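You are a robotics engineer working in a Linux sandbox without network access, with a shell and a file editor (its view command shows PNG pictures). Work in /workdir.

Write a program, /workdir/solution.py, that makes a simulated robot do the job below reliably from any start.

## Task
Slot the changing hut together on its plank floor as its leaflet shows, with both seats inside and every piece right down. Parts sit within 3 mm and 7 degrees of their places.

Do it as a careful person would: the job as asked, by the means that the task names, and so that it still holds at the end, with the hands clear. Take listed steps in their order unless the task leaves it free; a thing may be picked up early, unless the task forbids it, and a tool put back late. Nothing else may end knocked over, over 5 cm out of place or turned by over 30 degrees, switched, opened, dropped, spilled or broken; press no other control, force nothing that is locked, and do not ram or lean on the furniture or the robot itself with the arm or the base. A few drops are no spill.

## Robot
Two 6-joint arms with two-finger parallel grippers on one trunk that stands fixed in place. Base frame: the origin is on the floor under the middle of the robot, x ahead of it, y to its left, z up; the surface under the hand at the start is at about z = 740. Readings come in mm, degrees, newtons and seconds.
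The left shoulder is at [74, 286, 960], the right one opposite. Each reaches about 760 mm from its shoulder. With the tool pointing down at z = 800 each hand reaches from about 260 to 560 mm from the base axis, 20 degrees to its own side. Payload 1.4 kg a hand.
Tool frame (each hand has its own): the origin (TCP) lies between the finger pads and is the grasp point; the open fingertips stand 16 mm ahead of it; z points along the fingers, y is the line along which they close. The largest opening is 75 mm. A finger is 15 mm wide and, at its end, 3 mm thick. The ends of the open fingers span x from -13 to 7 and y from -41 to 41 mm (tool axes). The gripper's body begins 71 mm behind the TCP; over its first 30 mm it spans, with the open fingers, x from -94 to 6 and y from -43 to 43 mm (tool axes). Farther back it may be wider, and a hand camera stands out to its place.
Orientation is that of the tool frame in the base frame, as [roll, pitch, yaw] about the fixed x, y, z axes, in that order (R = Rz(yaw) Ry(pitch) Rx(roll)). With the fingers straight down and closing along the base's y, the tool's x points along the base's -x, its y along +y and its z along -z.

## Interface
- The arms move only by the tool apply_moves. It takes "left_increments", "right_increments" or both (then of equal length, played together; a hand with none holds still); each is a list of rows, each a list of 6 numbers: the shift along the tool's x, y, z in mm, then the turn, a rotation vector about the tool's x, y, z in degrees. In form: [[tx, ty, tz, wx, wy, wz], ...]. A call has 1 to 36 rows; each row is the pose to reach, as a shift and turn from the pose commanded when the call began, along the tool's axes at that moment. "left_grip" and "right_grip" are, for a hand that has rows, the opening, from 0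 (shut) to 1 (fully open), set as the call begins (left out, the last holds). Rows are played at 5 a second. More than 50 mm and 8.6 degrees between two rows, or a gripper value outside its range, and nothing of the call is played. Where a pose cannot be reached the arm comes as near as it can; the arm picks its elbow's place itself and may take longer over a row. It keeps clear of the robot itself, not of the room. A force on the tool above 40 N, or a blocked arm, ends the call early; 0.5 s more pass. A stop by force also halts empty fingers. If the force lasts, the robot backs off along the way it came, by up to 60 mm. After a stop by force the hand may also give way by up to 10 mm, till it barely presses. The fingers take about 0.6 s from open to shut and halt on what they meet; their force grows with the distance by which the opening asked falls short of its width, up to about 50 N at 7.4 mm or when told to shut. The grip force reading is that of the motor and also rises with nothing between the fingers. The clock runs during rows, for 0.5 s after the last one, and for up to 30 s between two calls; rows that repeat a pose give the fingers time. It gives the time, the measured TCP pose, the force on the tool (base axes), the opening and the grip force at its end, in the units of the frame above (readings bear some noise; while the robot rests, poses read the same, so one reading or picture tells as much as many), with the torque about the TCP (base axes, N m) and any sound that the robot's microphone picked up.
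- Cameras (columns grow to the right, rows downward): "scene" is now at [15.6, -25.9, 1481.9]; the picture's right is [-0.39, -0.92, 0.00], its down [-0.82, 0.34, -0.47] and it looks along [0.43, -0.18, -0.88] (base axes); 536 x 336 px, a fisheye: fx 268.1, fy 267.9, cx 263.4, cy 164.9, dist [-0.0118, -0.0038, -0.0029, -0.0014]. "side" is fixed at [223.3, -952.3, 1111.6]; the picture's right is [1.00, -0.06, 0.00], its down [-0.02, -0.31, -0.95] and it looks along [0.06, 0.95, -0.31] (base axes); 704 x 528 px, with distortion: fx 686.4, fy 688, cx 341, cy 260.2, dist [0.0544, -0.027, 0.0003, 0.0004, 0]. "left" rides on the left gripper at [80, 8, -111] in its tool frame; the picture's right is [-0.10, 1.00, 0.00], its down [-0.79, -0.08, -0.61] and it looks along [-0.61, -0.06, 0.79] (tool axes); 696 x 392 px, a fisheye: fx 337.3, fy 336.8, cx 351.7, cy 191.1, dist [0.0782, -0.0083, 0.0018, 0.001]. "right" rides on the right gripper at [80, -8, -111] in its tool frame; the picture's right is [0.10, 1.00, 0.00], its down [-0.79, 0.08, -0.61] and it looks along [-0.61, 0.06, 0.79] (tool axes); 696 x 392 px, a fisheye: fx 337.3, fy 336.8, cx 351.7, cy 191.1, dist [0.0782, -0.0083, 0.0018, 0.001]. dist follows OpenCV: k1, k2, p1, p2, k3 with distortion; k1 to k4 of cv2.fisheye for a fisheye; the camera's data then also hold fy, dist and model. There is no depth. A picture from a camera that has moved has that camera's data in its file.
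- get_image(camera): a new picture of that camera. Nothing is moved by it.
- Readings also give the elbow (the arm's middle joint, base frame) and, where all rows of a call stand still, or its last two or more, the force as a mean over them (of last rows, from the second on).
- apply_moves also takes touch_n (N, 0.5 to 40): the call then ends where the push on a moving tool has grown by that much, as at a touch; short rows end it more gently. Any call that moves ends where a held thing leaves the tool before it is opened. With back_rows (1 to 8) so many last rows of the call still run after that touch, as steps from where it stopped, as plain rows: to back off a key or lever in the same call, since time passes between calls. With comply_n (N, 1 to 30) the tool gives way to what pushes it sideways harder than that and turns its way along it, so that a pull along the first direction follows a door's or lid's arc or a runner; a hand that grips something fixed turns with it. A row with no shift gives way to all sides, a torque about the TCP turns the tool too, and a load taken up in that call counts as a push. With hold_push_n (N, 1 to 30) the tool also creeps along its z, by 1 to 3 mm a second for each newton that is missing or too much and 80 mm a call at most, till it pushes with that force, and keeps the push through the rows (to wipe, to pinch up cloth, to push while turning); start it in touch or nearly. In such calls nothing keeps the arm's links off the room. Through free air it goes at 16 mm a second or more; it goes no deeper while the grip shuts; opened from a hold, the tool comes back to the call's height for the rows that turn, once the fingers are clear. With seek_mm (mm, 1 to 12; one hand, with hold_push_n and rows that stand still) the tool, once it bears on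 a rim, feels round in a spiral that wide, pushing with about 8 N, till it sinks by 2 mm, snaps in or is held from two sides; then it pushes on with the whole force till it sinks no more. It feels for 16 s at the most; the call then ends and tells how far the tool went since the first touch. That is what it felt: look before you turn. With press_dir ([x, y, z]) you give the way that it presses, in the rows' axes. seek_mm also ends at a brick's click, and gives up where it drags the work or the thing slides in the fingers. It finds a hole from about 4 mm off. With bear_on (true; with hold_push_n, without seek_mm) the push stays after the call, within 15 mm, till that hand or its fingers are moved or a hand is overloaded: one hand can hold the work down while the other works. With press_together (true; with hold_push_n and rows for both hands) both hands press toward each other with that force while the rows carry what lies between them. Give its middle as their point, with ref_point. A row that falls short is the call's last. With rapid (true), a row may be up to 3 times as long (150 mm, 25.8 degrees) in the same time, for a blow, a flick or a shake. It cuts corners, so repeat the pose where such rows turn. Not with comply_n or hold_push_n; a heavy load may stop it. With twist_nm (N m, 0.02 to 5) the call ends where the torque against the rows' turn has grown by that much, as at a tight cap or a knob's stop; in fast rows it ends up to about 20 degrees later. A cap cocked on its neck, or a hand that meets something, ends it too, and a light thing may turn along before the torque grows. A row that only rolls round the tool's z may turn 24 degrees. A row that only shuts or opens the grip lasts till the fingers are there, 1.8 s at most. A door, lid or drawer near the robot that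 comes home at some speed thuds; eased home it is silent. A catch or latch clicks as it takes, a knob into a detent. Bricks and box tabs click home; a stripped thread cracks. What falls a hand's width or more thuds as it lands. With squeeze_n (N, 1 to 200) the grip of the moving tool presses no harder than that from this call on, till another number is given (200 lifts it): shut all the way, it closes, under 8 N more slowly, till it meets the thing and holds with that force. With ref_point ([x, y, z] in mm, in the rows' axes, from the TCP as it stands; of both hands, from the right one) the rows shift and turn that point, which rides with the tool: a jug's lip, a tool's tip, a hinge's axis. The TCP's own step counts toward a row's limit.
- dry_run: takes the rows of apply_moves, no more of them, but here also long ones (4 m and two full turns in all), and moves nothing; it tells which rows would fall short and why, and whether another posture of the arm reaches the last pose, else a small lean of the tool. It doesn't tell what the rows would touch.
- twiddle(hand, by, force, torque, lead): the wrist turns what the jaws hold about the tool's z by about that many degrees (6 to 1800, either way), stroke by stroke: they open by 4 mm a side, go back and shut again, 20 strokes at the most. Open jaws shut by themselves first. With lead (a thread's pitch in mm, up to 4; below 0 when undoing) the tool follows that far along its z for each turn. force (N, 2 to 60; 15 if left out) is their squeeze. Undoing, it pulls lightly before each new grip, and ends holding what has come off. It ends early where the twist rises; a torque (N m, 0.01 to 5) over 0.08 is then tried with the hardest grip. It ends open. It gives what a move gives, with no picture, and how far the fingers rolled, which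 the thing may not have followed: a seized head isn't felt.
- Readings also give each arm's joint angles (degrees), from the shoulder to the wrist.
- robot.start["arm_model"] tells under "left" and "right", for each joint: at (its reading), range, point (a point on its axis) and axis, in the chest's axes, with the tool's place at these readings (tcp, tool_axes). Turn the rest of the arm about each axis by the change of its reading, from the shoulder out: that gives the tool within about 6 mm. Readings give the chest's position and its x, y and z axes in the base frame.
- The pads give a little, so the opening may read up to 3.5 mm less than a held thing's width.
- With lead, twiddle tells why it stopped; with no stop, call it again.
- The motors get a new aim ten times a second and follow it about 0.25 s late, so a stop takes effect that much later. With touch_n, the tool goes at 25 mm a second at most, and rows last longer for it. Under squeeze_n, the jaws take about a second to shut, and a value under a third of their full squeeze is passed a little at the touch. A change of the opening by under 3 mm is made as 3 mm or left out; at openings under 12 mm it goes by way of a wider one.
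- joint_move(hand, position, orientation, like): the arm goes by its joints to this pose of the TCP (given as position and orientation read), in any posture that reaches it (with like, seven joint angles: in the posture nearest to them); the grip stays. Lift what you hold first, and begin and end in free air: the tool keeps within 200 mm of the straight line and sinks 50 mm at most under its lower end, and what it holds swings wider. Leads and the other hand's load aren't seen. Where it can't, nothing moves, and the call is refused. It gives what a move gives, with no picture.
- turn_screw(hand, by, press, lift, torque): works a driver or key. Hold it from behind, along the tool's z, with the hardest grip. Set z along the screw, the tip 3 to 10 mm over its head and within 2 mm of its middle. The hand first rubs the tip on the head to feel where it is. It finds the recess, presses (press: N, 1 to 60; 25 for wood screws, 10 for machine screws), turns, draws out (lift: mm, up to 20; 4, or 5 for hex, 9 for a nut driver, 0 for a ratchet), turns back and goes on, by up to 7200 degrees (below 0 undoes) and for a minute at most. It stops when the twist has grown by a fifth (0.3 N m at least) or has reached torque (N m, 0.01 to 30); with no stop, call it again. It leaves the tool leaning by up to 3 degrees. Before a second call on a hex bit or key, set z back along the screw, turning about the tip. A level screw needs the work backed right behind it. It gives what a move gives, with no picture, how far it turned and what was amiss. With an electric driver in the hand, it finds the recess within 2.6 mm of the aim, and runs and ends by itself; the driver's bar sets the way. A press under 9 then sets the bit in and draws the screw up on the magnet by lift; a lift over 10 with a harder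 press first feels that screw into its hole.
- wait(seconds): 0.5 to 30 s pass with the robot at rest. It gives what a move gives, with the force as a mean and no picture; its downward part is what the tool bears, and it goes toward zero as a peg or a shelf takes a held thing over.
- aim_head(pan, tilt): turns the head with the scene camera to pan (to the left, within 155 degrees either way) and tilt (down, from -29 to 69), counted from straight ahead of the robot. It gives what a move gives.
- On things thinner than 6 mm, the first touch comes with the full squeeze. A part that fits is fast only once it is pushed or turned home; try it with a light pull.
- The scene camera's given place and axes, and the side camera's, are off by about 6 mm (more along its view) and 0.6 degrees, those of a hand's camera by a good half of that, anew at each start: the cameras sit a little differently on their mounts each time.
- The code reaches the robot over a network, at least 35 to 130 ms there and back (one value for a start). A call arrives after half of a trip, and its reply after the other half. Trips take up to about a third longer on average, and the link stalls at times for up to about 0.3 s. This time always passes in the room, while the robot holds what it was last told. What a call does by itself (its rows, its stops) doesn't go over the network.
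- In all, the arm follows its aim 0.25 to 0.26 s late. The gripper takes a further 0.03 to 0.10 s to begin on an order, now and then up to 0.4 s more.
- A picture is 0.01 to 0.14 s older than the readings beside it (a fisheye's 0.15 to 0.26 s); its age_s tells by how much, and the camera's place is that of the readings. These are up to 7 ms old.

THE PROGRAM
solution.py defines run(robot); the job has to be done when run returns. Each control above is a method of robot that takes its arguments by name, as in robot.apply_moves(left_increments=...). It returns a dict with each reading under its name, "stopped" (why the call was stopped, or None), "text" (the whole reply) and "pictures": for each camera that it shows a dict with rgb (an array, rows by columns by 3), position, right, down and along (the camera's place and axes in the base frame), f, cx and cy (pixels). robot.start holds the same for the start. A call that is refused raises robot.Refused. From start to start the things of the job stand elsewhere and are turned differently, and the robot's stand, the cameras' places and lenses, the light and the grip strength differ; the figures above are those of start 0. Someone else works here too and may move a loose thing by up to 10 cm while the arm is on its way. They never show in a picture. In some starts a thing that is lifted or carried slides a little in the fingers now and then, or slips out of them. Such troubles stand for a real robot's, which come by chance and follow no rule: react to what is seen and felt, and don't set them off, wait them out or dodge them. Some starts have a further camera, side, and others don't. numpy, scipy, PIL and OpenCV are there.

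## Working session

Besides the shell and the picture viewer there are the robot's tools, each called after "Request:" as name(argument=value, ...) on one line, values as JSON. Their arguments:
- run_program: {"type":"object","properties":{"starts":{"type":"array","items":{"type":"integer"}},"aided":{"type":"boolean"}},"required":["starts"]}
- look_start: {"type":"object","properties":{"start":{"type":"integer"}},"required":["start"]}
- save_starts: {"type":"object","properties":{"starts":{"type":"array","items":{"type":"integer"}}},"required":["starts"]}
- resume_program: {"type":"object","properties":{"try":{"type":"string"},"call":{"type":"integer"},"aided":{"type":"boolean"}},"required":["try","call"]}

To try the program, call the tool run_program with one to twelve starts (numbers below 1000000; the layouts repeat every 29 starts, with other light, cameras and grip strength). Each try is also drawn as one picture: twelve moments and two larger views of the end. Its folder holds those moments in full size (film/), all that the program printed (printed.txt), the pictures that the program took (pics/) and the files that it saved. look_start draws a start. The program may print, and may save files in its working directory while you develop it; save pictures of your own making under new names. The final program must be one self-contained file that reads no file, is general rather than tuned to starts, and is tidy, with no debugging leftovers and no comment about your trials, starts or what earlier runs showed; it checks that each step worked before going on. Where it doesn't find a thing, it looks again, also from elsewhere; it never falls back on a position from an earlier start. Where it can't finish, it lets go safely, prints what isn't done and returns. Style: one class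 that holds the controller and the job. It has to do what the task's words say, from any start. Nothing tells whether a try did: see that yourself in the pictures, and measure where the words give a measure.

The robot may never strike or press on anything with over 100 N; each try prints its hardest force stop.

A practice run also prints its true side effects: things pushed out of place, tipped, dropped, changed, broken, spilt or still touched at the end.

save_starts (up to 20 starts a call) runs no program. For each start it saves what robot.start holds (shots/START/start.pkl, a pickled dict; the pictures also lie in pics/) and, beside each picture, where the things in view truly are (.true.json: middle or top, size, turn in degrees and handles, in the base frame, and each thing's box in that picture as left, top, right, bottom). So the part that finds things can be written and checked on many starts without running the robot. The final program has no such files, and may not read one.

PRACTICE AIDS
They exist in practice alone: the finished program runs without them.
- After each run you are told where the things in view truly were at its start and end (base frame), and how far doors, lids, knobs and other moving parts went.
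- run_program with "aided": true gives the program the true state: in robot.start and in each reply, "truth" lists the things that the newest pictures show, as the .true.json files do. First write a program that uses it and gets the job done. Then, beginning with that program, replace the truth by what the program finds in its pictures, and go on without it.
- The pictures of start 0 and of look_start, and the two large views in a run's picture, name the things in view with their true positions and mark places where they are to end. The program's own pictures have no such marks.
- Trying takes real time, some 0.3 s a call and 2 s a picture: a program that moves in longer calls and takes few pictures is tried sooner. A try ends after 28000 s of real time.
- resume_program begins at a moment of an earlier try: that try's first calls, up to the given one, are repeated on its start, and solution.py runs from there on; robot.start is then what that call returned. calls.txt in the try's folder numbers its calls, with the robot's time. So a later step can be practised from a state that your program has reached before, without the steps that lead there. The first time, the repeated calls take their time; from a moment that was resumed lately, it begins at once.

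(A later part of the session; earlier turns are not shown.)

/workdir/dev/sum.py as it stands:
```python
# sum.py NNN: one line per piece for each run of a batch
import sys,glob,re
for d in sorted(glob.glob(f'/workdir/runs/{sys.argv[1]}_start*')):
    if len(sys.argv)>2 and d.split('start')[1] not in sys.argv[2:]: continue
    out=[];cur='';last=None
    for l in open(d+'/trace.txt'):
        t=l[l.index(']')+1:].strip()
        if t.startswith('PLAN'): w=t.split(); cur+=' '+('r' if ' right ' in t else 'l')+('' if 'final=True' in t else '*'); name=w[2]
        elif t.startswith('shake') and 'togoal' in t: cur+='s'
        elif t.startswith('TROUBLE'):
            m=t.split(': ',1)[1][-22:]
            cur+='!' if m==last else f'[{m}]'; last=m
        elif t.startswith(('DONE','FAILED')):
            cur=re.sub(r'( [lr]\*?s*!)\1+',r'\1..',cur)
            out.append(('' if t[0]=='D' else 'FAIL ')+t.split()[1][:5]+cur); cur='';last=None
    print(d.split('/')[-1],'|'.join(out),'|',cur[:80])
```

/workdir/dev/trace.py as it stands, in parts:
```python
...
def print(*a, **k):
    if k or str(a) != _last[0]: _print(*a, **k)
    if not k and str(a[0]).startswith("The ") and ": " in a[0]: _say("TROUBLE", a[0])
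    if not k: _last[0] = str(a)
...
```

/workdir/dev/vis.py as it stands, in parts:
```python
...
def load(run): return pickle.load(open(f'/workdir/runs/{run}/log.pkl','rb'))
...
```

Request:
run_program(starts=[175,176,177,180,183,186,188,190,194,199])

```text
start 175: the program ran to its end; ended at 1408 s after 518 calls; force stops 0; side effects: none; picture: runs/036_start175/film.png
truly, at the start (base frame, mm): cabin seat middle [359.0, -307.0, 760.0], turned 157.0 degrees; cabin seat middle [334.0, -439.0, 760.0], turned -97.0 degrees; striped gable middle [570.0, 90.0, 809.0], turned 0.0 degrees; striped gable middle [570.0, 140.0, 809.0], turned 0.0 degrees; striped gable middle [570.0, 190.0, 809.0], turned 0.0 degrees; plain cabin wall middle [625.0, -325.0, 787.0], turned -90.0 degrees; doorway wall middle [578.0, -325.0, 787.0], turned -90.0 degrees; pink cabin door middle [455.0, 90.0, 783.0], turned 0.0 degrees; purple cabin door middle [455.0, 140.0, 783.0], turned 0.0 degrees; picket fence middle [375.0, 100.0, 772.0], turned -90.0 degrees; picket fence middle [375.0, 190.0, 772.0], turned -90.0 degrees; cabin roof middle [483.0, -439.0, 776.0], turned -86.0 degrees; pennant flag middle [455.0, 225.0, 779.0], turned 90.0 degrees; plank floor middle [510.0, -80.0, 754.0], turned -90.0 degrees; hut work board middle [490.0, -80.0, 750.0], turned -90.0 degrees
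truly, at the end (base frame, mm): cabin seat middle [532.0, -121.0, 765.0], turned 87.0 degrees; cabin seat middle [536.0, -51.0, 765.0], turned 86.0 degrees; striped gable middle [509.0, -154.0, 811.0], turned -4.0 degrees; striped gable middle [514.0, -85.0, 811.0], turned -4.0 degrees; striped gable middle [518.0, -14.0, 811.0], turned -4.0 degrees; plain cabin wall middle [554.0, -87.0, 800.0], turned -94.0 degrees; doorway wall middle [474.0, -82.0, 800.0], turned -94.0 degrees; pink cabin door middle [457.0, -28.0, 785.0], turned -4.0 degrees; purple cabin door middle [450.0, -134.0, 785.0], turned -4.0 degrees; picket fence middle [397.0, -149.0, 774.0], turned -94.0 degrees; picket fence middle [406.0, -5.0, 774.0], turned -94.0 degrees; cabin roof middle [514.0, -85.0, 858.0], turned 86.0 degrees; pennant flag middle [513.0, -100.0, 905.0], turned -94.0 degrees
The hut is built.

start 176: the program ran to its end; ended at 1307 s after 502 calls; force stops 0; side effects: none; picture: runs/036_start176/film.png
truly, at the start (base frame, mm): cabin seat middle [234.0, -241.0, 760.0], turned 50.0 degrees; cabin seat middle [267.0, -335.0, 760.0], turned 66.0 degrees; striped gable middle [470.0, 90.0, 809.0], turned 0.0 degrees; striped gable middle [470.0, 140.0, 809.0], turned 0.0 degrees; striped gable middle [470.0, 190.0, 809.0], turned 0.0 degrees; plain cabin wall middle [525.0, -325.0, 787.0], turned -90.0 degrees; doorway wall middle [478.0, -325.0, 787.0], turned -90.0 degrees; pink cabin door middle [355.0, 90.0, 783.0], turned 0.0 degrees; purple cabin door middle [355.0, 140.0, 783.0], turned 0.0 degrees; picket fence middle [275.0, 100.0, 772.0], turned -90.0 degrees; picket fence middle [275.0, 190.0, 772.0], turned -90.0 degrees;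 cabin roof middle [372.0, -325.0, 776.0], turned -90.0 degrees; pennant flag middle [355.0, 225.0, 779.0], turned 90.0 degrees; plank floor middle [410.0, -80.0, 754.0], turned -90.0 degrees; hut work board middle [390.0, -80.0, 750.0], turned -90.0 degrees; changing hut leaflet middle [713.0, -168.0, 873.0], turned -93.0 degrees
truly, at the end (base frame, mm): cabin seat middle [462.0, -115.0, 765.0], turned -91.0 degrees; cabin seat middle [461.0, -45.0, 765.0], turned 90.0 degrees; striped gable middle [441.0, -150.0, 811.0], turned 0.0 degrees; striped gable middle [441.0, -80.0, 811.0], turned 0.0 degrees; striped gable middle [441.0, -10.0, 811.0], turned 0.0 degrees; plain cabin wall middle [481.0, -80.0, 800.0], turned -90.0 degrees; doorway wall middle [402.0, -80.0, 800.0], turned -90.0 degrees; pink cabin door middle [381.0, -27.0, 785.0], turned 0.0 degrees; purple cabin door middle [381.0, -133.0, 785.0], turned 0.0 degrees; picket fence middle [329.0, -152.0, 774.0], turned -90.0 degrees; picket fence middle [329.0, -7.0, 774.0], turned -90.0 degrees; cabin roof middle [441.0, -79.0, 858.0], turned -90.0 degrees; pennant flag middle [441.0, -94.0, 905.0], turned -91.0 degrees; tower staircase middle [525.0, -600.0, 775.0], turned -90.0 degrees; slide tower middle [525.0, -680.0, 781.0], turned -90.0 degrees
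The hut is built.

start 177: the program ran to its end; ended at 1396 s after 503 calls; force stops 0; side effects: none; picture: runs/036_start177/film.png
truly, at the start (base frame, mm): cabin seat middle [336.0, -223.0, 760.0], turned -64.0 degrees; cabin seat middle [343.0, -365.0, 760.0], turned 106.0 degrees; striped gable middle [570.0, 140.0, 809.0], turned 0.0 degrees; striped gable middle [570.0, 190.0, 809.0], turned 0.0 degrees; striped gable middle [570.0, 240.0, 809.0], turned 0.0 degrees; plain cabin wall middle [625.0, -275.0, 787.0], turned -90.0 degrees; doorway wall middle [578.0, -275.0, 787.0], turned -90.0 degrees; pink cabin door middle [455.0, 140.0, 783.0], turned 0.0 degrees; purple cabin door middle [455.0, 190.0, 783.0], turned 0.0 degrees; picket fence middle [375.0, 150.0, 772.0], turned -90.0 degrees; picket fence middle [375.0, 240.0, 772.0], turned -90.0 degrees; cabin roof middle [472.0, -275.0, 776.0], turned -90.0 degrees; pennant flag middle [455.0, 275.0, 779.0], turned 90.0 degrees; plank floor middle [510.0, -30.0, 754.0], turned -90.0 degrees; hut work board middle [490.0, -30.0, 750.0], turned -90.0 degrees
truly, at the end (base frame, mm): cabin seat middle [532.0, -70.0, 765.0], turned -94.0 degrees; cabin seat middle [537.0, 0.0, 765.0], turned -94.0 degrees; striped gable middle [510.0, -104.0, 811.0], turned -4.0 degrees; striped gable middle [515.0, -34.0, 811.0], turned -4.0 degrees; striped gable middle [519.0, 36.0, 811.0], turned -4.0 degrees; plain cabin wall middle [554.0, -37.0, 800.0], turned -94.0 degrees; doorway wall middle [475.0, -31.0, 800.0], turned -94.0 degrees; pink cabin door middle [458.0, 23.0, 785.0], turned -4.0 degrees; purple cabin door middle [451.0, -83.0, 785.0], turned -4.0 degrees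; picket fence middle [397.0, -99.0, 774.0], turned -93.0 degrees; picket fence middle [407.0, 46.0, 774.0], turned -94.0 degrees; cabin roof middle [515.0, -33.0, 858.0], turned -94.0 degrees; pennant flag middle [515.0, -49.0, 905.0], turned -90.0 degrees; tower staircase middle [625.0, -550.0, 775.0], turned -90.0 degrees
The hut is built.

start 180: the program ran to its end; ended at 1269 s after 462 calls; force stops 0; side effects: none; picture: runs/036_start180/film.png
truly, at the start (base frame, mm): cabin seat middle [212.0, -70.0, 760.0], turned 52.0 degrees; cabin seat middle [203.0, -140.0, 760.0], turned -94.0 degrees; striped gable middle [420.0, 190.0, 809.0], turned 0.0 degrees; striped gable middle [420.0, 240.0, 809.0], turned 0.0 degrees; striped gable middle [420.0, 290.0, 809.0], turned 0.0 degrees; plain cabin wall middle [475.0, -225.0, 787.0], turned -90.0 degrees; doorway wall middle [428.0, -225.0, 787.0], turned -90.0 degrees; pink cabin door middle [305.0, 190.0, 783.0], turned 0.0 degrees; purple cabin door middle [305.0, 240.0, 783.0], turned 0.0 degrees; picket fence middle [225.0, 200.0, 772.0], turned -90.0 degrees; picket fence middle [225.0, 290.0, 772.0], turned -90.0 degrees; cabin roof middle [247.0, -283.0, 776.0], turned -92.0 degrees; pennant flag middle [305.0, 325.0, 779.0], turned 90.0 degrees; plank floor middle [360.0, 20.0, 754.0], turned -90.0 degrees; hut work board middle [340.0, 20.0, 750.0], turned -90.0 degrees; changing hut leaflet middle [683.0, -51.0, 873.0], turned -102.0 degrees
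truly, at the end (base frame, mm): cabin seat middle [411.0, 54.0, 765.0], turned 90.0 degrees; cabin seat middle [410.0, -15.0, 765.0], turned -90.0 degrees; striped gable middle [390.0, -51.0, 811.0], turned 0.0 degrees; striped gable middle [390.0, 19.0, 811.0], turned 0.0 degrees; striped gable middle [391.0, 89.0, 811.0], turned 0.0 degrees; plain cabin wall middle [430.0, 19.0, 800.0], turned -90.0 degrees; doorway wall middle [350.0, 19.0, 800.0], turned -90.0 degrees; pink cabin door middle [330.0, 72.0, 785.0], turned 0.0 degrees; purple cabin door middle [329.0, -33.0, 785.0], turned 0.0 degrees; picket fence middle [277.0, -52.0, 774.0], turned -90.0 degrees; picket fence middle [278.0, 92.0, 774.0], turned -90.0 degrees; cabin roof middle [390.0, 21.0, 858.0], turned 90.0 degrees; pennant flag middle [390.0, 5.0, 905.0], turned -91.0 degrees; tower staircase middle [475.0, -500.0, 775.0], turned -90.0 degrees; slide tower middle [475.0, -580.0, 781.0], turned -90.0 degrees; striped lifebuoy middle [425.0, -645.0, 746.0], turned -90.0 degrees
The seat: it is no longer where it was seen.
The flag: it does not sit right.
The hut is built.

start 183: the program ran to its end; ended at 1402 s after 519 calls; force stops 0; side effects: none; picture: runs/036_start183/film.png
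truly, at the start (base frame, mm): cabin seat middle [213.0, -257.0, 749.0], turned 82.0 degrees; cabin seat middle [235.0, -408.0, 760.0], turned -16.0 degrees; striped gable middle [470.0, 90.0, 809.0], turned 0.0 degrees; striped gable middle [470.0, 140.0, 809.0], turned 0.0 degrees; striped gable middle [470.0, 190.0, 809.0], turned 0.0 degrees; plain cabin wall middle [525.0, -325.0, 787.0], turned -90.0 degrees; doorway wall middle [478.0, -325.0, 787.0], turned -90.0 degrees; pink cabin door middle [355.0, 90.0, 783.0], turned 0.0 degrees; purple cabin door middle [355.0, 140.0, 783.0], turned 0.0 degrees; picket fence middle [275.0, 100.0, 772.0], turned -90.0 degrees; picket fence middle [275.0, 190.0, 772.0], turned -90.0 degrees; cabin roof middle [372.0, -325.0, 776.0], turned -90.0 degrees; pennant flag middle [355.0, 225.0, 779.0], turned 90.0 degrees; plank floor middle [410.0, -80.0, 754.0], turned -90.0 degrees; hut work board middle [390.0, -80.0, 750.0], turned -90.0 degrees; changing hut leaflet middle [676.0, -84.0, 873.0], turned -87.0 degrees
truly, at the end (base frame, mm): cabin seat middle [460.0, -114.0, 765.0], turned -91.0 degrees; cabin seat middle [460.0, -45.0, 765.0], turned -91.0 degrees; striped gable middle [440.0, -149.0, 811.0], turned -1.0 degrees; striped gable middle [440.0, -79.0, 811.0], turned -1.0 degrees; striped gable middle [440.0, -9.0, 811.0], turned -1.0 degrees; plain cabin wall middle [480.0, -80.0, 800.0], turned -90.0 degrees; doorway wall middle [400.0, -78.0, 800.0], turned -90.0 degrees; pink cabin door middle [380.0, -26.0, 785.0], turned 0.0 degrees; purple cabin door middle [379.0, -132.0, 785.0], turned -1.0 degrees; picket fence middle [327.0, -151.0, 774.0], turned -91.0 degrees; picket fence middle [328.0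, -7.0, 774.0], turned -90.0 degrees; cabin roof middle [440.0, -78.0, 858.0], turned -90.0 degrees; pennant flag middle [440.0, -94.0, 905.0], turned -91.0 degrees; tower staircase middle [525.0, -600.0, 775.0], turned -90.0 degrees; slide tower middle [525.0, -680.0, 781.0], turned -90.0 degrees
The hut is built.

start 186: the program ran to its end; ended at 1245 s after 483 calls; force stops 0; side effects: none; picture: runs/036_start186/film.png
truly, at the start (base frame, mm): cabin seat middle [311.0, -274.0, 760.0], turned 98.0 degrees; cabin seat middle [316.0, -347.0, 760.0], turned -156.0 degrees; striped gable middle [520.0, 140.0, 809.0], turned 0.0 degrees; striped gable middle [520.0, 190.0, 809.0], turned 0.0 degrees; striped gable middle [520.0, 240.0, 809.0], turned 0.0 degrees; plain cabin wall middle [575.0, -275.0, 787.0], turned -90.0 degrees; doorway wall middle [528.0, -275.0, 787.0], turned -90.0 degrees; pink cabin door middle [405.0, 140.0, 783.0], turned 0.0 degrees; purple cabin door middle [405.0, 190.0, 783.0], turned 0.0 degrees; picket fence middle [325.0, 150.0, 772.0], turned -90.0 degrees; picket fence middle [325.0, 240.0, 772.0], turned -90.0 degrees; cabin roof middle [422.0, -275.0, 776.0], turned -90.0 degrees; pennant flag middle [405.0, 275.0, 779.0], turned 90.0 degrees; plank floor middle [460.0, -30.0, 754.0], turned -90.0 degrees; hut work board middle [440.0, -30.0, 750.0], turned -90.0 degrees
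truly, at the end (base frame, mm): cabin seat middle [510.0, 6.0, 765.0], turned -91.0 degrees; cabin seat middle [510.0, -64.0, 765.0], turned 90.0 degrees; striped gable middle [490.0, -99.0, 811.0], turned 0.0 degrees; striped gable middle [490.0, -29.0, 811.0], turned 0.0 degrees; striped gable middle [490.0, 40.0, 811.0], turned 0.0 degrees; plain cabin wall middle [530.0, -29.0, 800.0], turned -90.0 degrees; doorway wall middle [450.0, -29.0, 800.0], turned -90.0 degrees; pink cabin door middle [429.0, 24.0, 785.0], turned 0.0 degrees; purple cabin door middle [430.0, -82.0, 785.0], turned 0.0 degrees; picket fence middle [378.0, -102.0, 774.0], turned -90.0 degrees; picket fence middle [377.0, 43.0, 774.0], turned -90.0 degrees; cabin roof middle [490.0, -29.0, 858.0], turned -90.0 degrees; pennant flag middle [490.0, -45.0, 905.0], turned -89.0 degrees; tower staircase middle [575.0, -550.0, 775.0], turned -90.0 degrees; slide tower middle [575.0, -630.0, 781.0], turned -90.0 degrees
The seat: it is no longer where it was seen.
The flag: it does not sit right.
The hut is built.

start 188: the program ran to its end; ended at 1476 s after 538 calls; force stops 0; side effects: none; picture: runs/036_start188/film.png
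truly, at the start (base frame, mm): cabin seat middle [324.0, -97.0, 760.0], turned -84.0 degrees; cabin seat middle [298.0, -286.0, 760.0], turned 143.0 degrees; striped gable middle [520.0, 240.0, 809.0], turned 0.0 degrees; striped gable middle [520.0, 290.0, 809.0], turned 0.0 degrees; striped gable middle [520.0, 340.0, 809.0], turned 0.0 degrees; plain cabin wall middle [575.0, -175.0, 787.0], turned -90.0 degrees; doorway wall middle [528.0, -175.0, 787.0], turned -90.0 degrees; pink cabin door middle [405.0, 240.0, 783.0], turned 0.0 degrees; purple cabin door middle [405.0, 290.0, 783.0], turned 0.0 degrees; picket fence middle [325.0, 250.0, 772.0], turned -90.0 degrees; picket fence middle [325.0, 340.0, 772.0], turned -90.0 degrees; cabin roof middle [422.0, -175.0, 776.0], turned -90.0 degrees; pennant flag middle [405.0, 375.0, 779.0], turned 90.0 degrees; plank floor middle [460.0, 70.0, 754.0], turned -90.0 degrees; hut work board middle [440.0, 70.0, 750.0], turned -90.0 degrees
truly, at the end (base frame, mm): cabin seat middle [511.0, 104.0, 765.0], turned 91.0 degrees; cabin seat middle [512.0, 34.0, 765.0], turned 91.0 degrees; striped gable middle [492.0, -2.0, 811.0], turned 0.0 degrees; striped gable middle [492.0, 68.0, 811.0], turned 0.0 degrees; striped gable middle [491.0, 138.0, 811.0], turned 0.0 degrees; plain cabin wall middle [531.0, 68.0, 800.0], turned -90.0 degrees; doorway wall middle [452.0, 69.0, 800.0], turned -90.0 degrees; pink cabin door middle [430.0, 121.0, 785.0], turned 0.0 degrees; purple cabin door middle [431.0, 15.0, 785.0], turned 0.0 degrees; picket fence middle [379.0, -4.0, 774.0], turned -90.0 degrees; picket fence middle [378.0, 140.0, 774.0], turned -90.0 degrees; cabin roof middle [492.0, 69.0, 858.0], turned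 -89.0 degrees; pennant flag middle [491.0, 54.0, 905.0], turned -94.0 degrees; tower staircase middle [575.0, -450.0, 775.0], turned -90.0 degrees; slide tower middle [575.0, -530.0, 781.0], turned -90.0 degrees; striped lifebuoy middle [525.0, -595.0, 746.0], turned -90.0 degrees
The seat: it does not slip in.
The hut is built.

start 190: the program ran to its end; ended at 1267 s after 484 calls; force stops 0; side effects: none; picture: runs/036_start190/film.png
truly, at the start (base frame, mm): cabin seat middle [213.0, -41.0, 760.0], turned 43.0 degrees; cabin seat middle [215.0, -232.0, 760.0], turned 134.0 degrees; striped gable middle [420.0, 190.0, 809.0], turned 0.0 degrees; striped gable middle [420.0, 240.0, 809.0], turned 0.0 degrees; striped gable middle [420.0, 290.0, 809.0], turned 0.0 degrees; plain cabin wall middle [475.0, -225.0, 787.0], turned -90.0 degrees; doorway wall middle [428.0, -225.0, 787.0], turned -90.0 degrees; pink cabin door middle [305.0, 190.0, 783.0], turned 0.0 degrees; purple cabin door middle [305.0, 240.0, 783.0], turned 0.0 degrees; picket fence middle [225.0, 200.0, 772.0], turned -90.0 degrees; picket fence middle [225.0, 290.0, 772.0], turned -90.0 degrees; cabin roof middle [322.0, -225.0, 776.0], turned -90.0 degrees; pennant flag middle [305.0, 325.0, 779.0], turned 90.0 degrees; plank floor middle [360.0, 20.0, 754.0], turned -90.0 degrees; hut work board middle [340.0, 20.0, 750.0], turned -90.0 degrees; changing hut leaflet middle [640.0, 16.0, 873.0], turned -89.0 degrees
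truly, at the end (base frame, mm): cabin seat middle [410.0, -15.0, 765.0], turned 90.0 degrees; cabin seat middle [410.0, 55.0, 765.0], turned 91.0 degrees; striped gable middle [390.0, -50.0, 811.0], turned -1.0 degrees; striped gable middle [391.0, 20.0, 811.0], turned -1.0 degrees; striped gable middle [391.0, 90.0, 811.0], turned -1.0 degrees; plain cabin wall middle [430.0, 19.0, 800.0], turned -90.0 degrees; doorway wall middle [350.0, 20.0, 800.0], turned -90.0 degrees; pink cabin door middle [330.0, 73.0, 785.0], turned 0.0 degrees; purple cabin door middle [329.0, -33.0, 785.0], turned 0.0 degrees; picket fence middle [277.0, -52.0, 774.0], turned -90.0 degrees; picket fence middle [278.0, 92.0, 774.0], turned -90.0 degrees; cabin roof middle [391.0, 20.0, 858.0], turned -90.0 degrees; pennant flag middle [389.0, 5.0, 905.0], turned -91.0 degrees; tower staircase middle [475.0, -500.0, 775.0], turned -90.0 degrees; slide tower middle [475.0, -580.0, 781.0], turned -90.0 degrees; striped lifebuoy middle [425.0, -645.0, 746.0], turned -90.0 degrees
The flag: it does not sit right.
The hut is built.

start 194: the program ran to its end; ended at 1273 s after 469 calls; force stops 1, the hardest at 40 N; side effects: none; picture: runs/036_start194/film.png
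truly, at the start (base frame, mm): cabin seat middle [311.0, -287.0, 760.0], turned 20.0 degrees; cabin seat middle [316.0, -386.0, 760.0], turned -58.0 degrees; striped gable middle [520.0, 90.0, 809.0], turned 0.0 degrees; striped gable middle [520.0, 140.0, 809.0], turned 0.0 degrees; striped gable middle [520.0, 190.0, 809.0], turned 0.0 degrees; plain cabin wall middle [575.0, -325.0, 787.0], turned -90.0 degrees; doorway wall middle [528.0, -325.0, 787.0], turned -90.0 degrees; pink cabin door middle [405.0, 90.0, 783.0], turned 0.0 degrees; purple cabin door middle [405.0, 140.0, 783.0], turned 0.0 degrees; picket fence middle [325.0, 100.0, 772.0], turned -90.0 degrees; picket fence middle [325.0, 190.0, 772.0], turned -90.0 degrees; cabin roof middle [422.0, -325.0, 776.0], turned -90.0 degrees; pennant flag middle [405.0, 225.0, 779.0], turned 90.0 degrees; tower staircase middle [575.0, -600.0, 775.0], turned -90.0 degrees; slide tower middle [575.0, -680.0, 781.0], turned -90.0 degrees
truly, at the end (base frame, mm): cabin seat middle [511.0, -45.0, 765.0], turned -90.0 degrees; cabin seat middle [511.0, -115.0, 765.0], turned -90.0 degrees; striped gable middle [490.0, -150.0, 811.0], turned 0.0 degrees; striped gable middle [490.0, -80.0, 811.0], turned 0.0 degrees; striped gable middle [491.0, -10.0, 811.0], turned 0.0 degrees; plain cabin wall middle [530.0, -81.0, 800.0], turned -90.0 degrees; doorway wall middle [450.0, -80.0, 800.0], turned -90.0 degrees; pink cabin door middle [430.0, -27.0, 785.0], turned 0.0 degrees; purple cabin door middle [430.0, -133.0, 785.0], turned 0.0 degrees; picket fence middle [377.0, -152.0, 774.0], turned -91.0 degrees; picket fence middle [378.0, -8.0, 774.0], turned -90.0 degrees; cabin roof middle [490.0, -79.0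, 858.0], turned -90.0 degrees; pennant flag middle [491.0, -95.0, 905.0], turned -89.0 degrees; tower staircase middle [575.0, -600.0, 775.0], turned -90.0 degrees
The fence: the left arm stopped short (stopped in row 1 (left hand): the force on the tool passed its limit at 40 N (the readings are from after the stop); the commanded pose is now the measured one).
The hut is built.

start 199: the program ran to its end; ended at 1173 s after 462 calls; force stops 0; side effects: none; picture: runs/036_start199/film.png
truly, at the start (base frame, mm): cabin seat middle [287.0, -145.0, 760.0], turned 93.0 degrees; cabin seat middle [266.0, -336.0, 760.0], turned -91.0 degrees; striped gable middle [470.0, 140.0, 809.0], turned 0.0 degrees; striped gable middle [470.0, 190.0, 809.0], turned 0.0 degrees; striped gable middle [470.0, 240.0, 809.0], turned 0.0 degrees; plain cabin wall middle [525.0, -275.0, 787.0], turned -90.0 degrees; doorway wall middle [478.0, -275.0, 787.0], turned -90.0 degrees; pink cabin door middle [355.0, 140.0, 783.0], turned 0.0 degrees; purple cabin door middle [355.0, 190.0, 783.0], turned 0.0 degrees; picket fence middle [275.0, 150.0, 772.0], turned -90.0 degrees; picket fence middle [275.0, 240.0, 772.0], turned -90.0 degrees; cabin roof middle [372.0, -275.0, 776.0], turned -90.0 degrees; pennant flag middle [355.0, 275.0, 779.0], turned 90.0 degrees; hut work board middle [390.0, -30.0, 750.0], turned -90.0 degrees; plank floor middle [410.0, -30.0, 754.0], turned -90.0 degrees; changing hut leaflet middle [714.0, 38.0, 873.0], turned -98.0 degrees
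truly, at the end (base frame, mm): cabin seat middle [461.0, 6.0, 765.0], turned 90.0 degrees; cabin seat middle [461.0, -65.0, 765.0], turned 89.0 degrees; striped gable middle [440.0, -100.0, 811.0], turned 0.0 degrees; striped gable middle [440.0, -30.0, 811.0], turned 0.0 degrees; striped gable middle [441.0, 40.0, 811.0], turned 0.0 degrees; plain cabin wall middle [481.0, -30.0, 800.0], turned -90.0 degrees; doorway wall middle [401.0, -30.0, 800.0], turned -90.0 degrees; pink cabin door middle [380.0, 23.0, 785.0], turned -1.0 degrees; purple cabin door middle [380.0, -83.0, 785.0], turned 0.0 degrees; picket fence middle [328.0, -101.0, 774.0], turned -91.0 degrees; picket fence middle [328.0, 43.0, 774.0], turned -90.0 degrees; cabin roof middle [440.0, -30.0, 858.0], turned -90.0 degrees; pennant flag middle [440.0, -45.0, 905.0], turned -91.0 degrees; tower staircase middle [525.0, -550.0, 775.0], turned -90.0 degrees; slide tower middle [525.0, -630.0, 781.0], turned -90.0 degrees; striped lifebuoy middle [475.0, -695.0, 746.0], turned -90.0 degrees
The flag: it does not sit right.
The hut is built.
```

```bash
cd /workdir; cat dev/ends.py; python3 dev/ends.py 036; python3 dev/sum.py 036 | cut -c1-260
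```

```text
# ends.py NNN...: how far each piece's middle and turn ended from its place, by the program's own estimate
import sys,glob
exec(open('dev/vis.py').read().split("if __name__")[0])
P=leaflet_steps()
for n in sys.argv[1:]:
  for d in sorted(glob.glob(f'runs/{n}_*')):
    try: L=load(d[5:])
    except Exception: continue
    s=d[5:]
    for p,(pose,loose,seen,goals) in list(zip(P,L['end']['parts']))[1:]:
        if pose is None: s+=' -'; continue
        c=(p.skin.min(0)+p.skin.max(0))/2
        g=min(goals,key=lambda g:norm(difference(g,pose)))
        v=apply(pose,c)-apply(g,c); t=difference(g,pose)[3:]
        s+=f" {p.name[:2]}{norm(v):.1f}/{norm(t):.0f}"
    print(s)
036_start175 se1.0/1 se0.6/1 ga5.0/6 ga1.6/2 ga3.7/3 pl1.1/0 do0.7/1 pu0.3/1 pi1.8/3 fe0.5/2 fe0.3/1 ro2.4/0 fl1.6/4
036_start176 se0.8/2 se0.8/2 ga1.9/2 ga4.4/5 ga5.2/6 pl1.7/1 do0.6/0 pu0.1/1 pi0.7/2 fe0.2/1 fe0.5/1 ro1.8/0 fl1.6/3
036_start177 se1.1/1 se0.7/1 ga1.7/1 ga2.9/2 ga0.7/0 pl0.6/1 do1.3/0 pu0.7/1 pi0.3/1 fe0.7/2 fe0.3/2 ro2.4/1 fl1.3/3
036_start180 se0.9/0 se1.2/1 ga1.6/2 ga5.3/6 ga0.8/1 pl1.4/1 do1.5/1 pu0.6/2 pi0.3/1 fe0.7/2 fe0.7/1 ro1.2/0 fl1.6/3
036_start183 se0.7/1 se1.4/2 ga0.8/0 ga1.0/0 ga5.1/6 pl0.9/1 do0.2/0 pu0.5/1 pi0.4/1 fe0.3/1 fe0.3/1 ro1.3/0 fl1.8/3
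036_start186 se0.7/1 se1.4/2 ga0.6/0 ga2.7/3 ga1.7/2 pl1.3/2 do1.1/1 pu0.7/2 pi0.4/1 fe0.6/2 fe0.4/1 ro2.6/0 fl1.5/5
036_start188 se0.8/1 se0.6/2 ga1.2/0 ga1.6/1 ga6.0/6 pl1.2/1 do1.1/1 pu0.7/1 pi0.9/1 fe0.4/1 fe0.2/1 ro1.2/0 fl2.0/4
036_start190 se0.5/3 se0.9/2 ga0.6/1 ga5.3/6 ga0.5/1 pl1.5/1 do0.8/0 pu0.9/2 pi0.6/1 fe1.0/1 fe1.5/1 ro3.5/3 fl1.5/3
036_start194 se0.8/1 se1.0/1 ga5.4/6 ga3.2/3 ga0.7/0 pl2.1/1 do1.1/0 pu0.9/1 pi0.3/0 fe0.8/2 fe0.4/1 ro2.7/0 fl1.7/5
036_start199 se0.8/2 se0.9/1 ga0.7/0 ga0.6/0 ga0.9/0 pl1.5/1 do0.9/0 pu1.2/1 pi0.7/2 fe0.3/1 fe0.7/0 ro3.0/3 fl1.4/4
036_start175 seat rss|seat rssss|gable rs|gable ls|gable ls|plain rsssss|doorw rsss|purpl lss|pink lss|fence rs|fence ls|roof rss|flag l* l | 
036_start176 seat rssssssssssss|seat rs|gable rs|gable ls|gable ls|plain rssssssss|doorw rssssss|purpl ls|pink ls|fence rs|fence ls|roof rs|flag l* r | 
036_start177 seat rss|seat rsssssssss|gable ls|gable ls|gable ls|plain rsssss|doorw rsss|purpl ls|pink ls|fence rs|fence ls|roof rss|flag l* l | 
036_start180 seat lss|seat r[ger where it was seen.] r*s rssss|gable ls|gable ls|gable ls|plain rsss|doorw rsss|purpl ls|pink ls|fence rs|fence ls|roof rs|flag l[it does not sit right.] | 
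036_start183 seat rsssss|seat r*s r*s rsss|gable rs|gable ls|gable ls|plain rsssssss|doorw rsss|purpl ls|pink rs|fence rs|fence ls|roof rs|flag l* r | 
036_start186 seat rs|seat r[ger where it was seen.] rss|gable ls|gable lsss|gable ls|plain rsssss|doorw rsss|purpl ls|pink ls|fence rs|fence ls|roof rss|flag l* l[it does not sit right.] | 
036_start188 seat lsss|seat r*s lsssssssssssss[it does not slip in.]ssss|gable ls|gable ls|gable ls|plain rsss|doorw rsss|purpl ls|pink ls|fence ls|fence ls|roof rss|flag l | 
036_start190 seat r*s lsss|seat rssss|gable ls|gable ls|gable ls|plain rsssss|doorw rsss|purpl ls|pink ls|fence ls|fence ls|roof rs|flag l[it does not sit right.] | 
036_start194 seat rs|seat rss|gable rs|gable ls|gable ls|plain rsssss|doorw rsss|purpl rs|pink ls|fence rs|fence l[now the measured one).] ls|roof rs|flag l* l | 
036_start199 seat rssss|seat rssss|gable ls|gable ls|gable ls|plain rsss|doorw rsss|purpl ls|pink ls|fence ls|fence ls|roof rs|flag l[it does not sit right.] | 
```

```bash
cd /workdir; grep -n -B22 -A30 'stopped short' runs/036_start194/trace.txt | cut -c1-260 | head -90
```

```text
257-[  886|1863]     glide c316 e114 off [-1.0 -0.6 -0.4] F [-2.1 -1.2 -0.8] togoal [-0.7  1.0  1.6 -0.2  0.2 -0.0]
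258-[  892|1879]     shake c317 e114 off [-0.7  0.0  5.4] F [-1.5 -0.4  4.0] togoal [-0.0  0.7  0.4  0.1  0.1 -0.4]
259-[  892|1884]   look#278 c319 l 0.75/444,0.99/159 [-0.0 -0.1  0.1 -0.1  0.0 -0.0] r 1.00/118,1.00/760 [ 0.6 -0.2  0.0  0.1 -0.0  0.1] | 0.79/61 inhand [-0.1 -0.0  0.2  0.2 -0.1  0.4] togoal [-0.3  0.3  0.0 -0.1 -0.0 -1.1]
260-[  894|1891]     opening 25.0
261-[  899|1894]     glide c322 e110 off [-1.5 -0.3 -1.9] F [ 2.1  1.6 -0.7]
262-[  899|1900]   look#282 c324 l 0.73/486,0.98/156 [ 0.0  0.3 -0.1  0.0 -0.0  0.0] r 1.00/139,0.97/674 [-0.1  0.1  0.2  0.0 -0.1 -0.0] | 0.40/109 moved [-0.0  0.2  0.0 -0.0  0.0 -0.0] togoal [-0.3  0.3  0.3 -0.1 -0.0 -1.1]
263-[  905|1903] FIND fence
264-[  906|1904]   route right -> [-133.2  -63.7  163.0] y0 p5 r-0 top 163 (0.1s)
265-[  911|1909]   look#286 c328 r 0.90/585,0.96/500 [-0.2  0.2 -0.1  0.1  0.0  0.1] | 0.79/56 moved [-0.6 -0.2 -0.5  1.4  0.9  0.5] togoal [-0.9  0.2 -0.2  1.3  0.9 -0.6]
266-[  911|1909] DONE fence 80 floor [ 0.4  0.2  0.0  0.0  0.0 -0.1]
267-[  911|1910] PLAN c328 fence left final=True cost 0.0 w3 from [-135.0  270.0   22.0] y-90 p10 r0 to [-82.5  72.3  24.0] y-90 p10 r0 (1.5s)
268-[  911|1910]     opening 39.0
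269-[  915|1912]   route right -> [-191.0 -368.1  279.8] y-35 p26 r2 top 280 (0.1s)
270-[  919|1914]   route left -> [-135.0  280.4   81.1] y-90 p10 r0 top 285 (0.1s)
271-[  926|1919]   look#290 c332 l 0.81/319,0.99/69 [-1.3 -1.7  0.3  0.2  0.1 -0.1] | 0.74/62 moved [ 0.0  0.1 -0.0 -0.0  0.0 -0.0] togoal [197.5  52.8  -2.0  -0.0   0.0   0.0]
272-[  929|1920]     glide c333 e124 off [-1.0  0.6 -0.2] F [-0.5  0.7  0.2]
273-[  932|1922]     glide c334 e126 off [-1.5  1.1 -1.0] F [-2.6  0.5 -0.6]
274-[  934|1923]     glide c335 e124 off [-0.0  0.7 -0.7] F [ 0.3  0.7 -1.3]
275-[  937|1924]     glide c336 e125 off [-1.4  1.3 -1.1] F [0.0 0.6 0.2]
276-[  939|1927]   !! 337 stopped in row 1 (left hand): the force on the tool passed its limit at 40 N (the readings are from after the stop); the commanded pose is now the measured one []
277-[  942|1932]     opening 39.0
278-[  946|1937]     glide c342 e121 off [-0.4  0.3 -0.7] F [-0.7 -0.2  0.4]
279:[  946|1937] TROUBLE The fence: the left arm stopped short (stopped in row 1 (left hand): the force on the tool passed its limit at 40 N (the readings are from after the stop); the commanded pose is now the measured one).
280-[  946|1937] FIND fence
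281-[  948|1938]   route left -> [-188.9  266.2  162.9] y0 p5 r0 top 163 (0.1s)
282-[  953|1942]   look#303 c345 l 0.79/526,1.00/152 [ 0.9  0.1 -0.5  0.3  0.4 -0.2] | 0.84/56 moved [-0.3 -0.1 -0.6  0.1  0.2  0.1] togoal [197.3  52.3  -2.6   0.1   0.2   0.2]
283-[  953|1945] PLAN c345 fence left final=True cost 0.3 w3 from [-135.0  269.7   21.4] y-90 p15 r-0 to [-82.9  72.3  24.0] y-90 p15 r0 (3.3s)
284-[  953|1945]     opening 39.0
285-[  956|1947]   route left -> [-134.9  285.5   79.3] y-90 p15 r-0 top 163 (0.4s)
286-[  961|1953]   look#306 c348 l 0.77/326,1.00/85 [-1.5 -1.7  0.3  0.1  0.1  0.1] | 0.66/61 moved [-0.0 -0.2  0.0 -0.4  0.0  0.0] togoal [197.1  52.3  -2.6  -0.4   0.2   0.2]
287-[  965|1954]     glide c349 e127 off [-2.4  0.5 -1.3] F [-1.1  1.0  0.2]
288-[  968|1956]     glide c350 e128 off [-2.1  0.3 -1.0] F [-0.7 -0.5  0.0]
289-[  970|1957]     glide c351 e126 off [ 0.8 -0.3 -1.2] F [ 1.8 -0.6 -1.5]
290-[  972|1958]     glide c352 e128 off [-2.0  0.1 -1.1] F [ 0.8 -0.1  0.0]
291-[  976|1965]   shut c353 gap 2.9
292-[  978|1968]   shut c354 gap 2.6
293-[  981|1976]     glide c356 e126 off [-1.6  0.1 -1.6] F [ 0.5 -0.8 -0.5] togoal [197.3  53.2  23.7  -0.0   0.1   0.1]
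294-[  981|1976]   route left -> [-82.8  72.9  50.5] y-90 p15 r0 top 92 (0.1s)
295-[  984|1988]   vantage [-266.4  -24.4  159.2] y30 p40 r0 (5.5s)
296-[  995|2010]   look#318 c361 r 0.81/448,0.99/143 [-0.9  0.4 -0.1  0.3  0.0 -0.0] l 1.00/100,0.99/821 [-0.3 -1.7  0.8 -0.3  0.2  0.2] | 0.84/75 inhand [-1.4  0.2 -0.7 -0.1 -0.2 -0.1] togoal [-0.4  4.9 26.2  0.2 -0.4 -0.1]
297-[  999|2016]     glide c362 e81 off [-3.0  1.2 -0.6] F [-1.4  0.9  0.5] togoal [ 1.4  3.2 24.3  0.4 -0.4  0.1]
298-[ 1002|2023]     glide c363 e82 off [-0.8 -0.8 -0.8] F [-2.6  1.4 -0.7] togoal [-0.7  0.8  1.2  0.0 -0.1  0.1]
299-[ 1008|2041]     shake c364 e82 off [-0.4 -1.2  4.9] F [-2.1  2.1  2.0] togoal [-1.3  0.4 -0.1 -0.0  0.2 -0.0]
300-[ 1008|2044]   look#322 c366 r 0.86/435,1.00/112 [ 0.1  0.0 -0.1 -0.0 -0.1  0.0] l 0.99/125,0.98/759 [ 0.7  0.4 -0.3  0.0 -0.1 -0.2] | 0.69/65 inhand [ 0.2 -0.0 -0.1  0.1  0.3  0.0] togoal [-0.1 -0.0  0.1  0.1  0.0  0.1]
301-[ 1010|2051]     opening 21.0
302-[ 1014|2055]     glide c369 e81 off [-2.2  0.8 -2.5] F [ 0.4 -0.9  0.5]
303-[ 1014|2058]   look#326 c371 r 0.86/466,1.00/121 [ 0.1 -0.0 -0.1 -0.0  0.0 -0.0] l 1.00/119,0.96/666 [-0.9 -0.4  0.3 -0.0  0.2  0.2] | 0.63/97 moved [-0.2  0.3 -0.1  0.3 -1.1 -0.9] togoal [-0.2  0.1  0.2  0.5 -0.9 -0.7]
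304-[ 1021|2062] DONE fence 110 floor [ 0.2  0.1  0.0  0.0  0.0 -0.1]
305-[ 1021|2066] PLAN c372 roof right final=True cost 1.3 w14 from [ -38.4 -244.9   45.2] y-90 p-10 r-0 to [ 30.2   0.8 127.0] y-90 p-10 r0 (4.7s)
306-[ 1021|2066]     opening 50.0
307-[ 1027|2069]   route left -> [-193.9  531.9  284.4] y37 p29 r-2 top 284 (0.1s)
308-[ 1033|2073]   route right -> [ -38.3 -255.2  104.3] y-90 p-10 r-0 top 280 (0.2s)
309-[ 1037|2076]   look#331 c376 r 0.96/536,0.00/0 [-0.7 -0.5  0.3  0.0 -0.1 -0.1] | 0.97/260 moved [-0.3 -0.3 -0.1 -0.1 -0.5  0.1] togoal [-246.1   68.1  -81.9    0.0   -0.4    0.1]
```

```bash
cd /workdir; python3 - <<'E'
import pickle
L=pickle.load(open('runs/036_start194/log.pkl','rb'))
for e in L['log']:
    if e['kind']=='call' and 333<=e['n']<=343:
        r=e['r']; a={k:(v if not k.endswith('increments') else f"{len(v)} rows last {[round(x,1) for x in v[-1]]}") for k,v in e['args'].items()}
        print(e['n'],e['name'],a); print('    ',r.get('time'),r.get('left_position'),r.get('left_orientation'),r.get('left_wrist_force'),r.get('left_wrist_torque'),r.get('left_finger_gap'),r.get('left_grip_force'),r.get('left_joint angles'),r.get('stopped'))
E
grep -l '!!' runs/03[0-6]*/trace.txt | while read f; do echo $f; grep '!!' $f | cut -c1-200; done; grep -E '^ *33[5-9]' runs/036_start194/calls.txt | cut -c1-300
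```

```text
333 apply_moves {'left_increments': '10 rows last [-0.4, 3.5, 41.9, -0.3, -0.0, 0.1]'}
     928.9 [324.8, 199.4, 797.8] [-176.2, 7.5, 88.7] [-0.5, 0.7, 0.2] [-0.02, 0.01, 0.0] 39.0 0.0 [24.1, 20.4, 0.0, 124.4, 35.9, 81.7, -67.5] None
334 apply_moves {'left_increments': '11 rows last [-0.7, 0.7, 18.1, -0.0, 0.0, -0.0]'}
     931.8 [323.7, 196.8, 779.1] [-176.4, 7.6, 88.6] [-2.6, 0.5, -0.6] [-0.01, -0.06, 0.0] 39.0 0.2 [24.6, 23.2, 0.0, 125.8, 31.4, 81.6, -67.1] None
335 apply_moves {'left_increments': '7 rows last [-0.1, 0.4, -18.7, -0.0, -0.0, 0.0]'}
     933.8 [326.8, 198.6, 797.9] [-176.5, 7.6, 88.4] [0.3, 0.7, -1.3] [0.05, -0.03, 0.0] 39.0 0.1 [24.0, 20.5, 0.0, 124.2, 35.7, 81.6, -67.8] None
336 apply_moves {'left_increments': '11 rows last [-0.7, 0.7, 18.0, -0.0, 0.0, -0.0]'}
     936.6 [324.9, 196.2, 779.8] [-176.3, 7.5, 88.6] [0.0, 0.6, 0.2] [-0.06, 0.01, -0.01] 39.0 0.1 [24.6, 23.4, 0.0, 125.3, 31.7, 81.6, -67.0] None
337 apply_moves {'left_increments': '3 rows last [0.0, 0.0, 0.0, 0.0, 0.0, 0.0]', 'left_grip': 0.0, 'squeeze_n': 7}
     939.3 [327.0, 195.5, 781.8] [-176.8, 7.7, 88.7] [1.2, -0.8, 1.5] [-0.01, 0.04, 0.03] 2.9 1.7 [24.6, 23.0, 0.0, 125.3, 31.7, 81.7, -66.9] stopped in row 1 (left hand): the force on the tool passed its limit at 40 N (the readings are from after the stop); the commanded pose is now the measured one
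338 joint_move {'hand': 'left', 'position': [326.98335851572324, 195.49099587930982, 781.802406043178], 'like': [24.548627580644485, 22.98569374553131, 0.0, 125.23552903364879, 31.66446663038459, 81.70728375557846, -66.93447194248904], 'orientation': [-176.8270234631623, 7.668982671778416, 88.72035089433253]}
     940.1 [327.1, 195.6, 781.7] [-176.8, 7.7, 88.8] [0.6, 0.1, -0.5] [0.02, -0.02, 0.0] 2.9 1.3 [24.6, 23.0, 0.0, 125.3, 31.7, 81.6, -66.9] None
339 joint_move {'hand': 'right', 'position': [270.0967278996038, -447.59954115042535, 1038.2995829323495], 'like': [-34.885213075470574, -15.3698606045567, 0.0, 105.31707788367088, 65.01638126924385, 90.27190497923466, 0.10315598159256605], 'orientation': [-179.7752495930617, 25.02851426345819, 145.0023269743431]}
     941.0 [327.1, 195.6, 781.7] [-176.8, 7.7, 88.8] [0.2, 0.0, 0.1] [0.01, 0.02, 0.03] 2.9 1.1 [24.6, 23.0, 0.0, 125.3, 31.7, 81.6, -66.9] None
340 apply_moves {'left_increments': '1 rows last [0.0, 0.0, 0.0, 0.0, 0.0, 0.0]'}
     941.8 [327.0, 195.6, 781.7] [-176.8, 7.7, 88.8] [-0.4, -0.6, -0.2] [-0.04, -0.01, 0.0] 2.9 1.2 [24.6, 23.0, 0.0, 125.3, 31.7, 81.6, -66.9] None
341 apply_moves {'left_increments': '3 rows last [0.0, 0.0, 0.0, 0.0, 0.0, 0.0]', 'left_grip': 0.52, 'squeeze_n': 200}
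     943.2 [327.1, 195.7, 781.7] [-176.8, 7.7, 88.8] [-0.5, 0.7, 0.0] [0.02, -0.01, 0.0] 39.0 0.0 [24.5, 23.0, 0.0, 125.3, 31.7, 81.6, -66.9] None
342 apply_moves {'left_increments': '12 rows last [2.6, -2.4, -60.1, 0.0, -0.2, -0.1]'}
     946.2 [327.8, 206.4, 840.4] [-176.6, 7.6, 88.6] [-0.7, -0.2, 0.4] [0.0, -0.02, -0.03] 39.0 0.0 [22.6, 14.3, 0.0, 120.8, 45.3, 81.7, -69.1] None
343 apply_moves {'left_increments': '3 rows last [0.0, 0.0, 0.0, 0.0, 0.0, 0.0]', 'left_grip': 1.0}
     947.6 [327.8, 206.1, 840.4] [-176.6, 7.6, 88.6] [-2.1, 1.8, -0.8] [-0.04, -0.03, -0.04] 74.9 0.0 [22.6, 14.3, 0.0, 120.7, 45.4, 81.7, -69.1] None
runs/030_start110/trace.txt
[  217| 474]   !! 70 None ["left hand out of reach, approached as far as the arm can: row 8 (row 8: the arm would meet the robot's body; short by 5.0 mm and 0.0 degrees)"]
runs/036_start194/trace.txt
[  939|1927]   !! 337 stopped in row 1 (left hand): the force on the tool passed its limit at 40 N (the readings are from after the stop); the commanded pose is now the measured one []
335 933.8 s apply_moves
336 936.6 s apply_moves
337 939.3 s apply_moves
338 940.1 s joint_move
339 941.0 s joint_move
```

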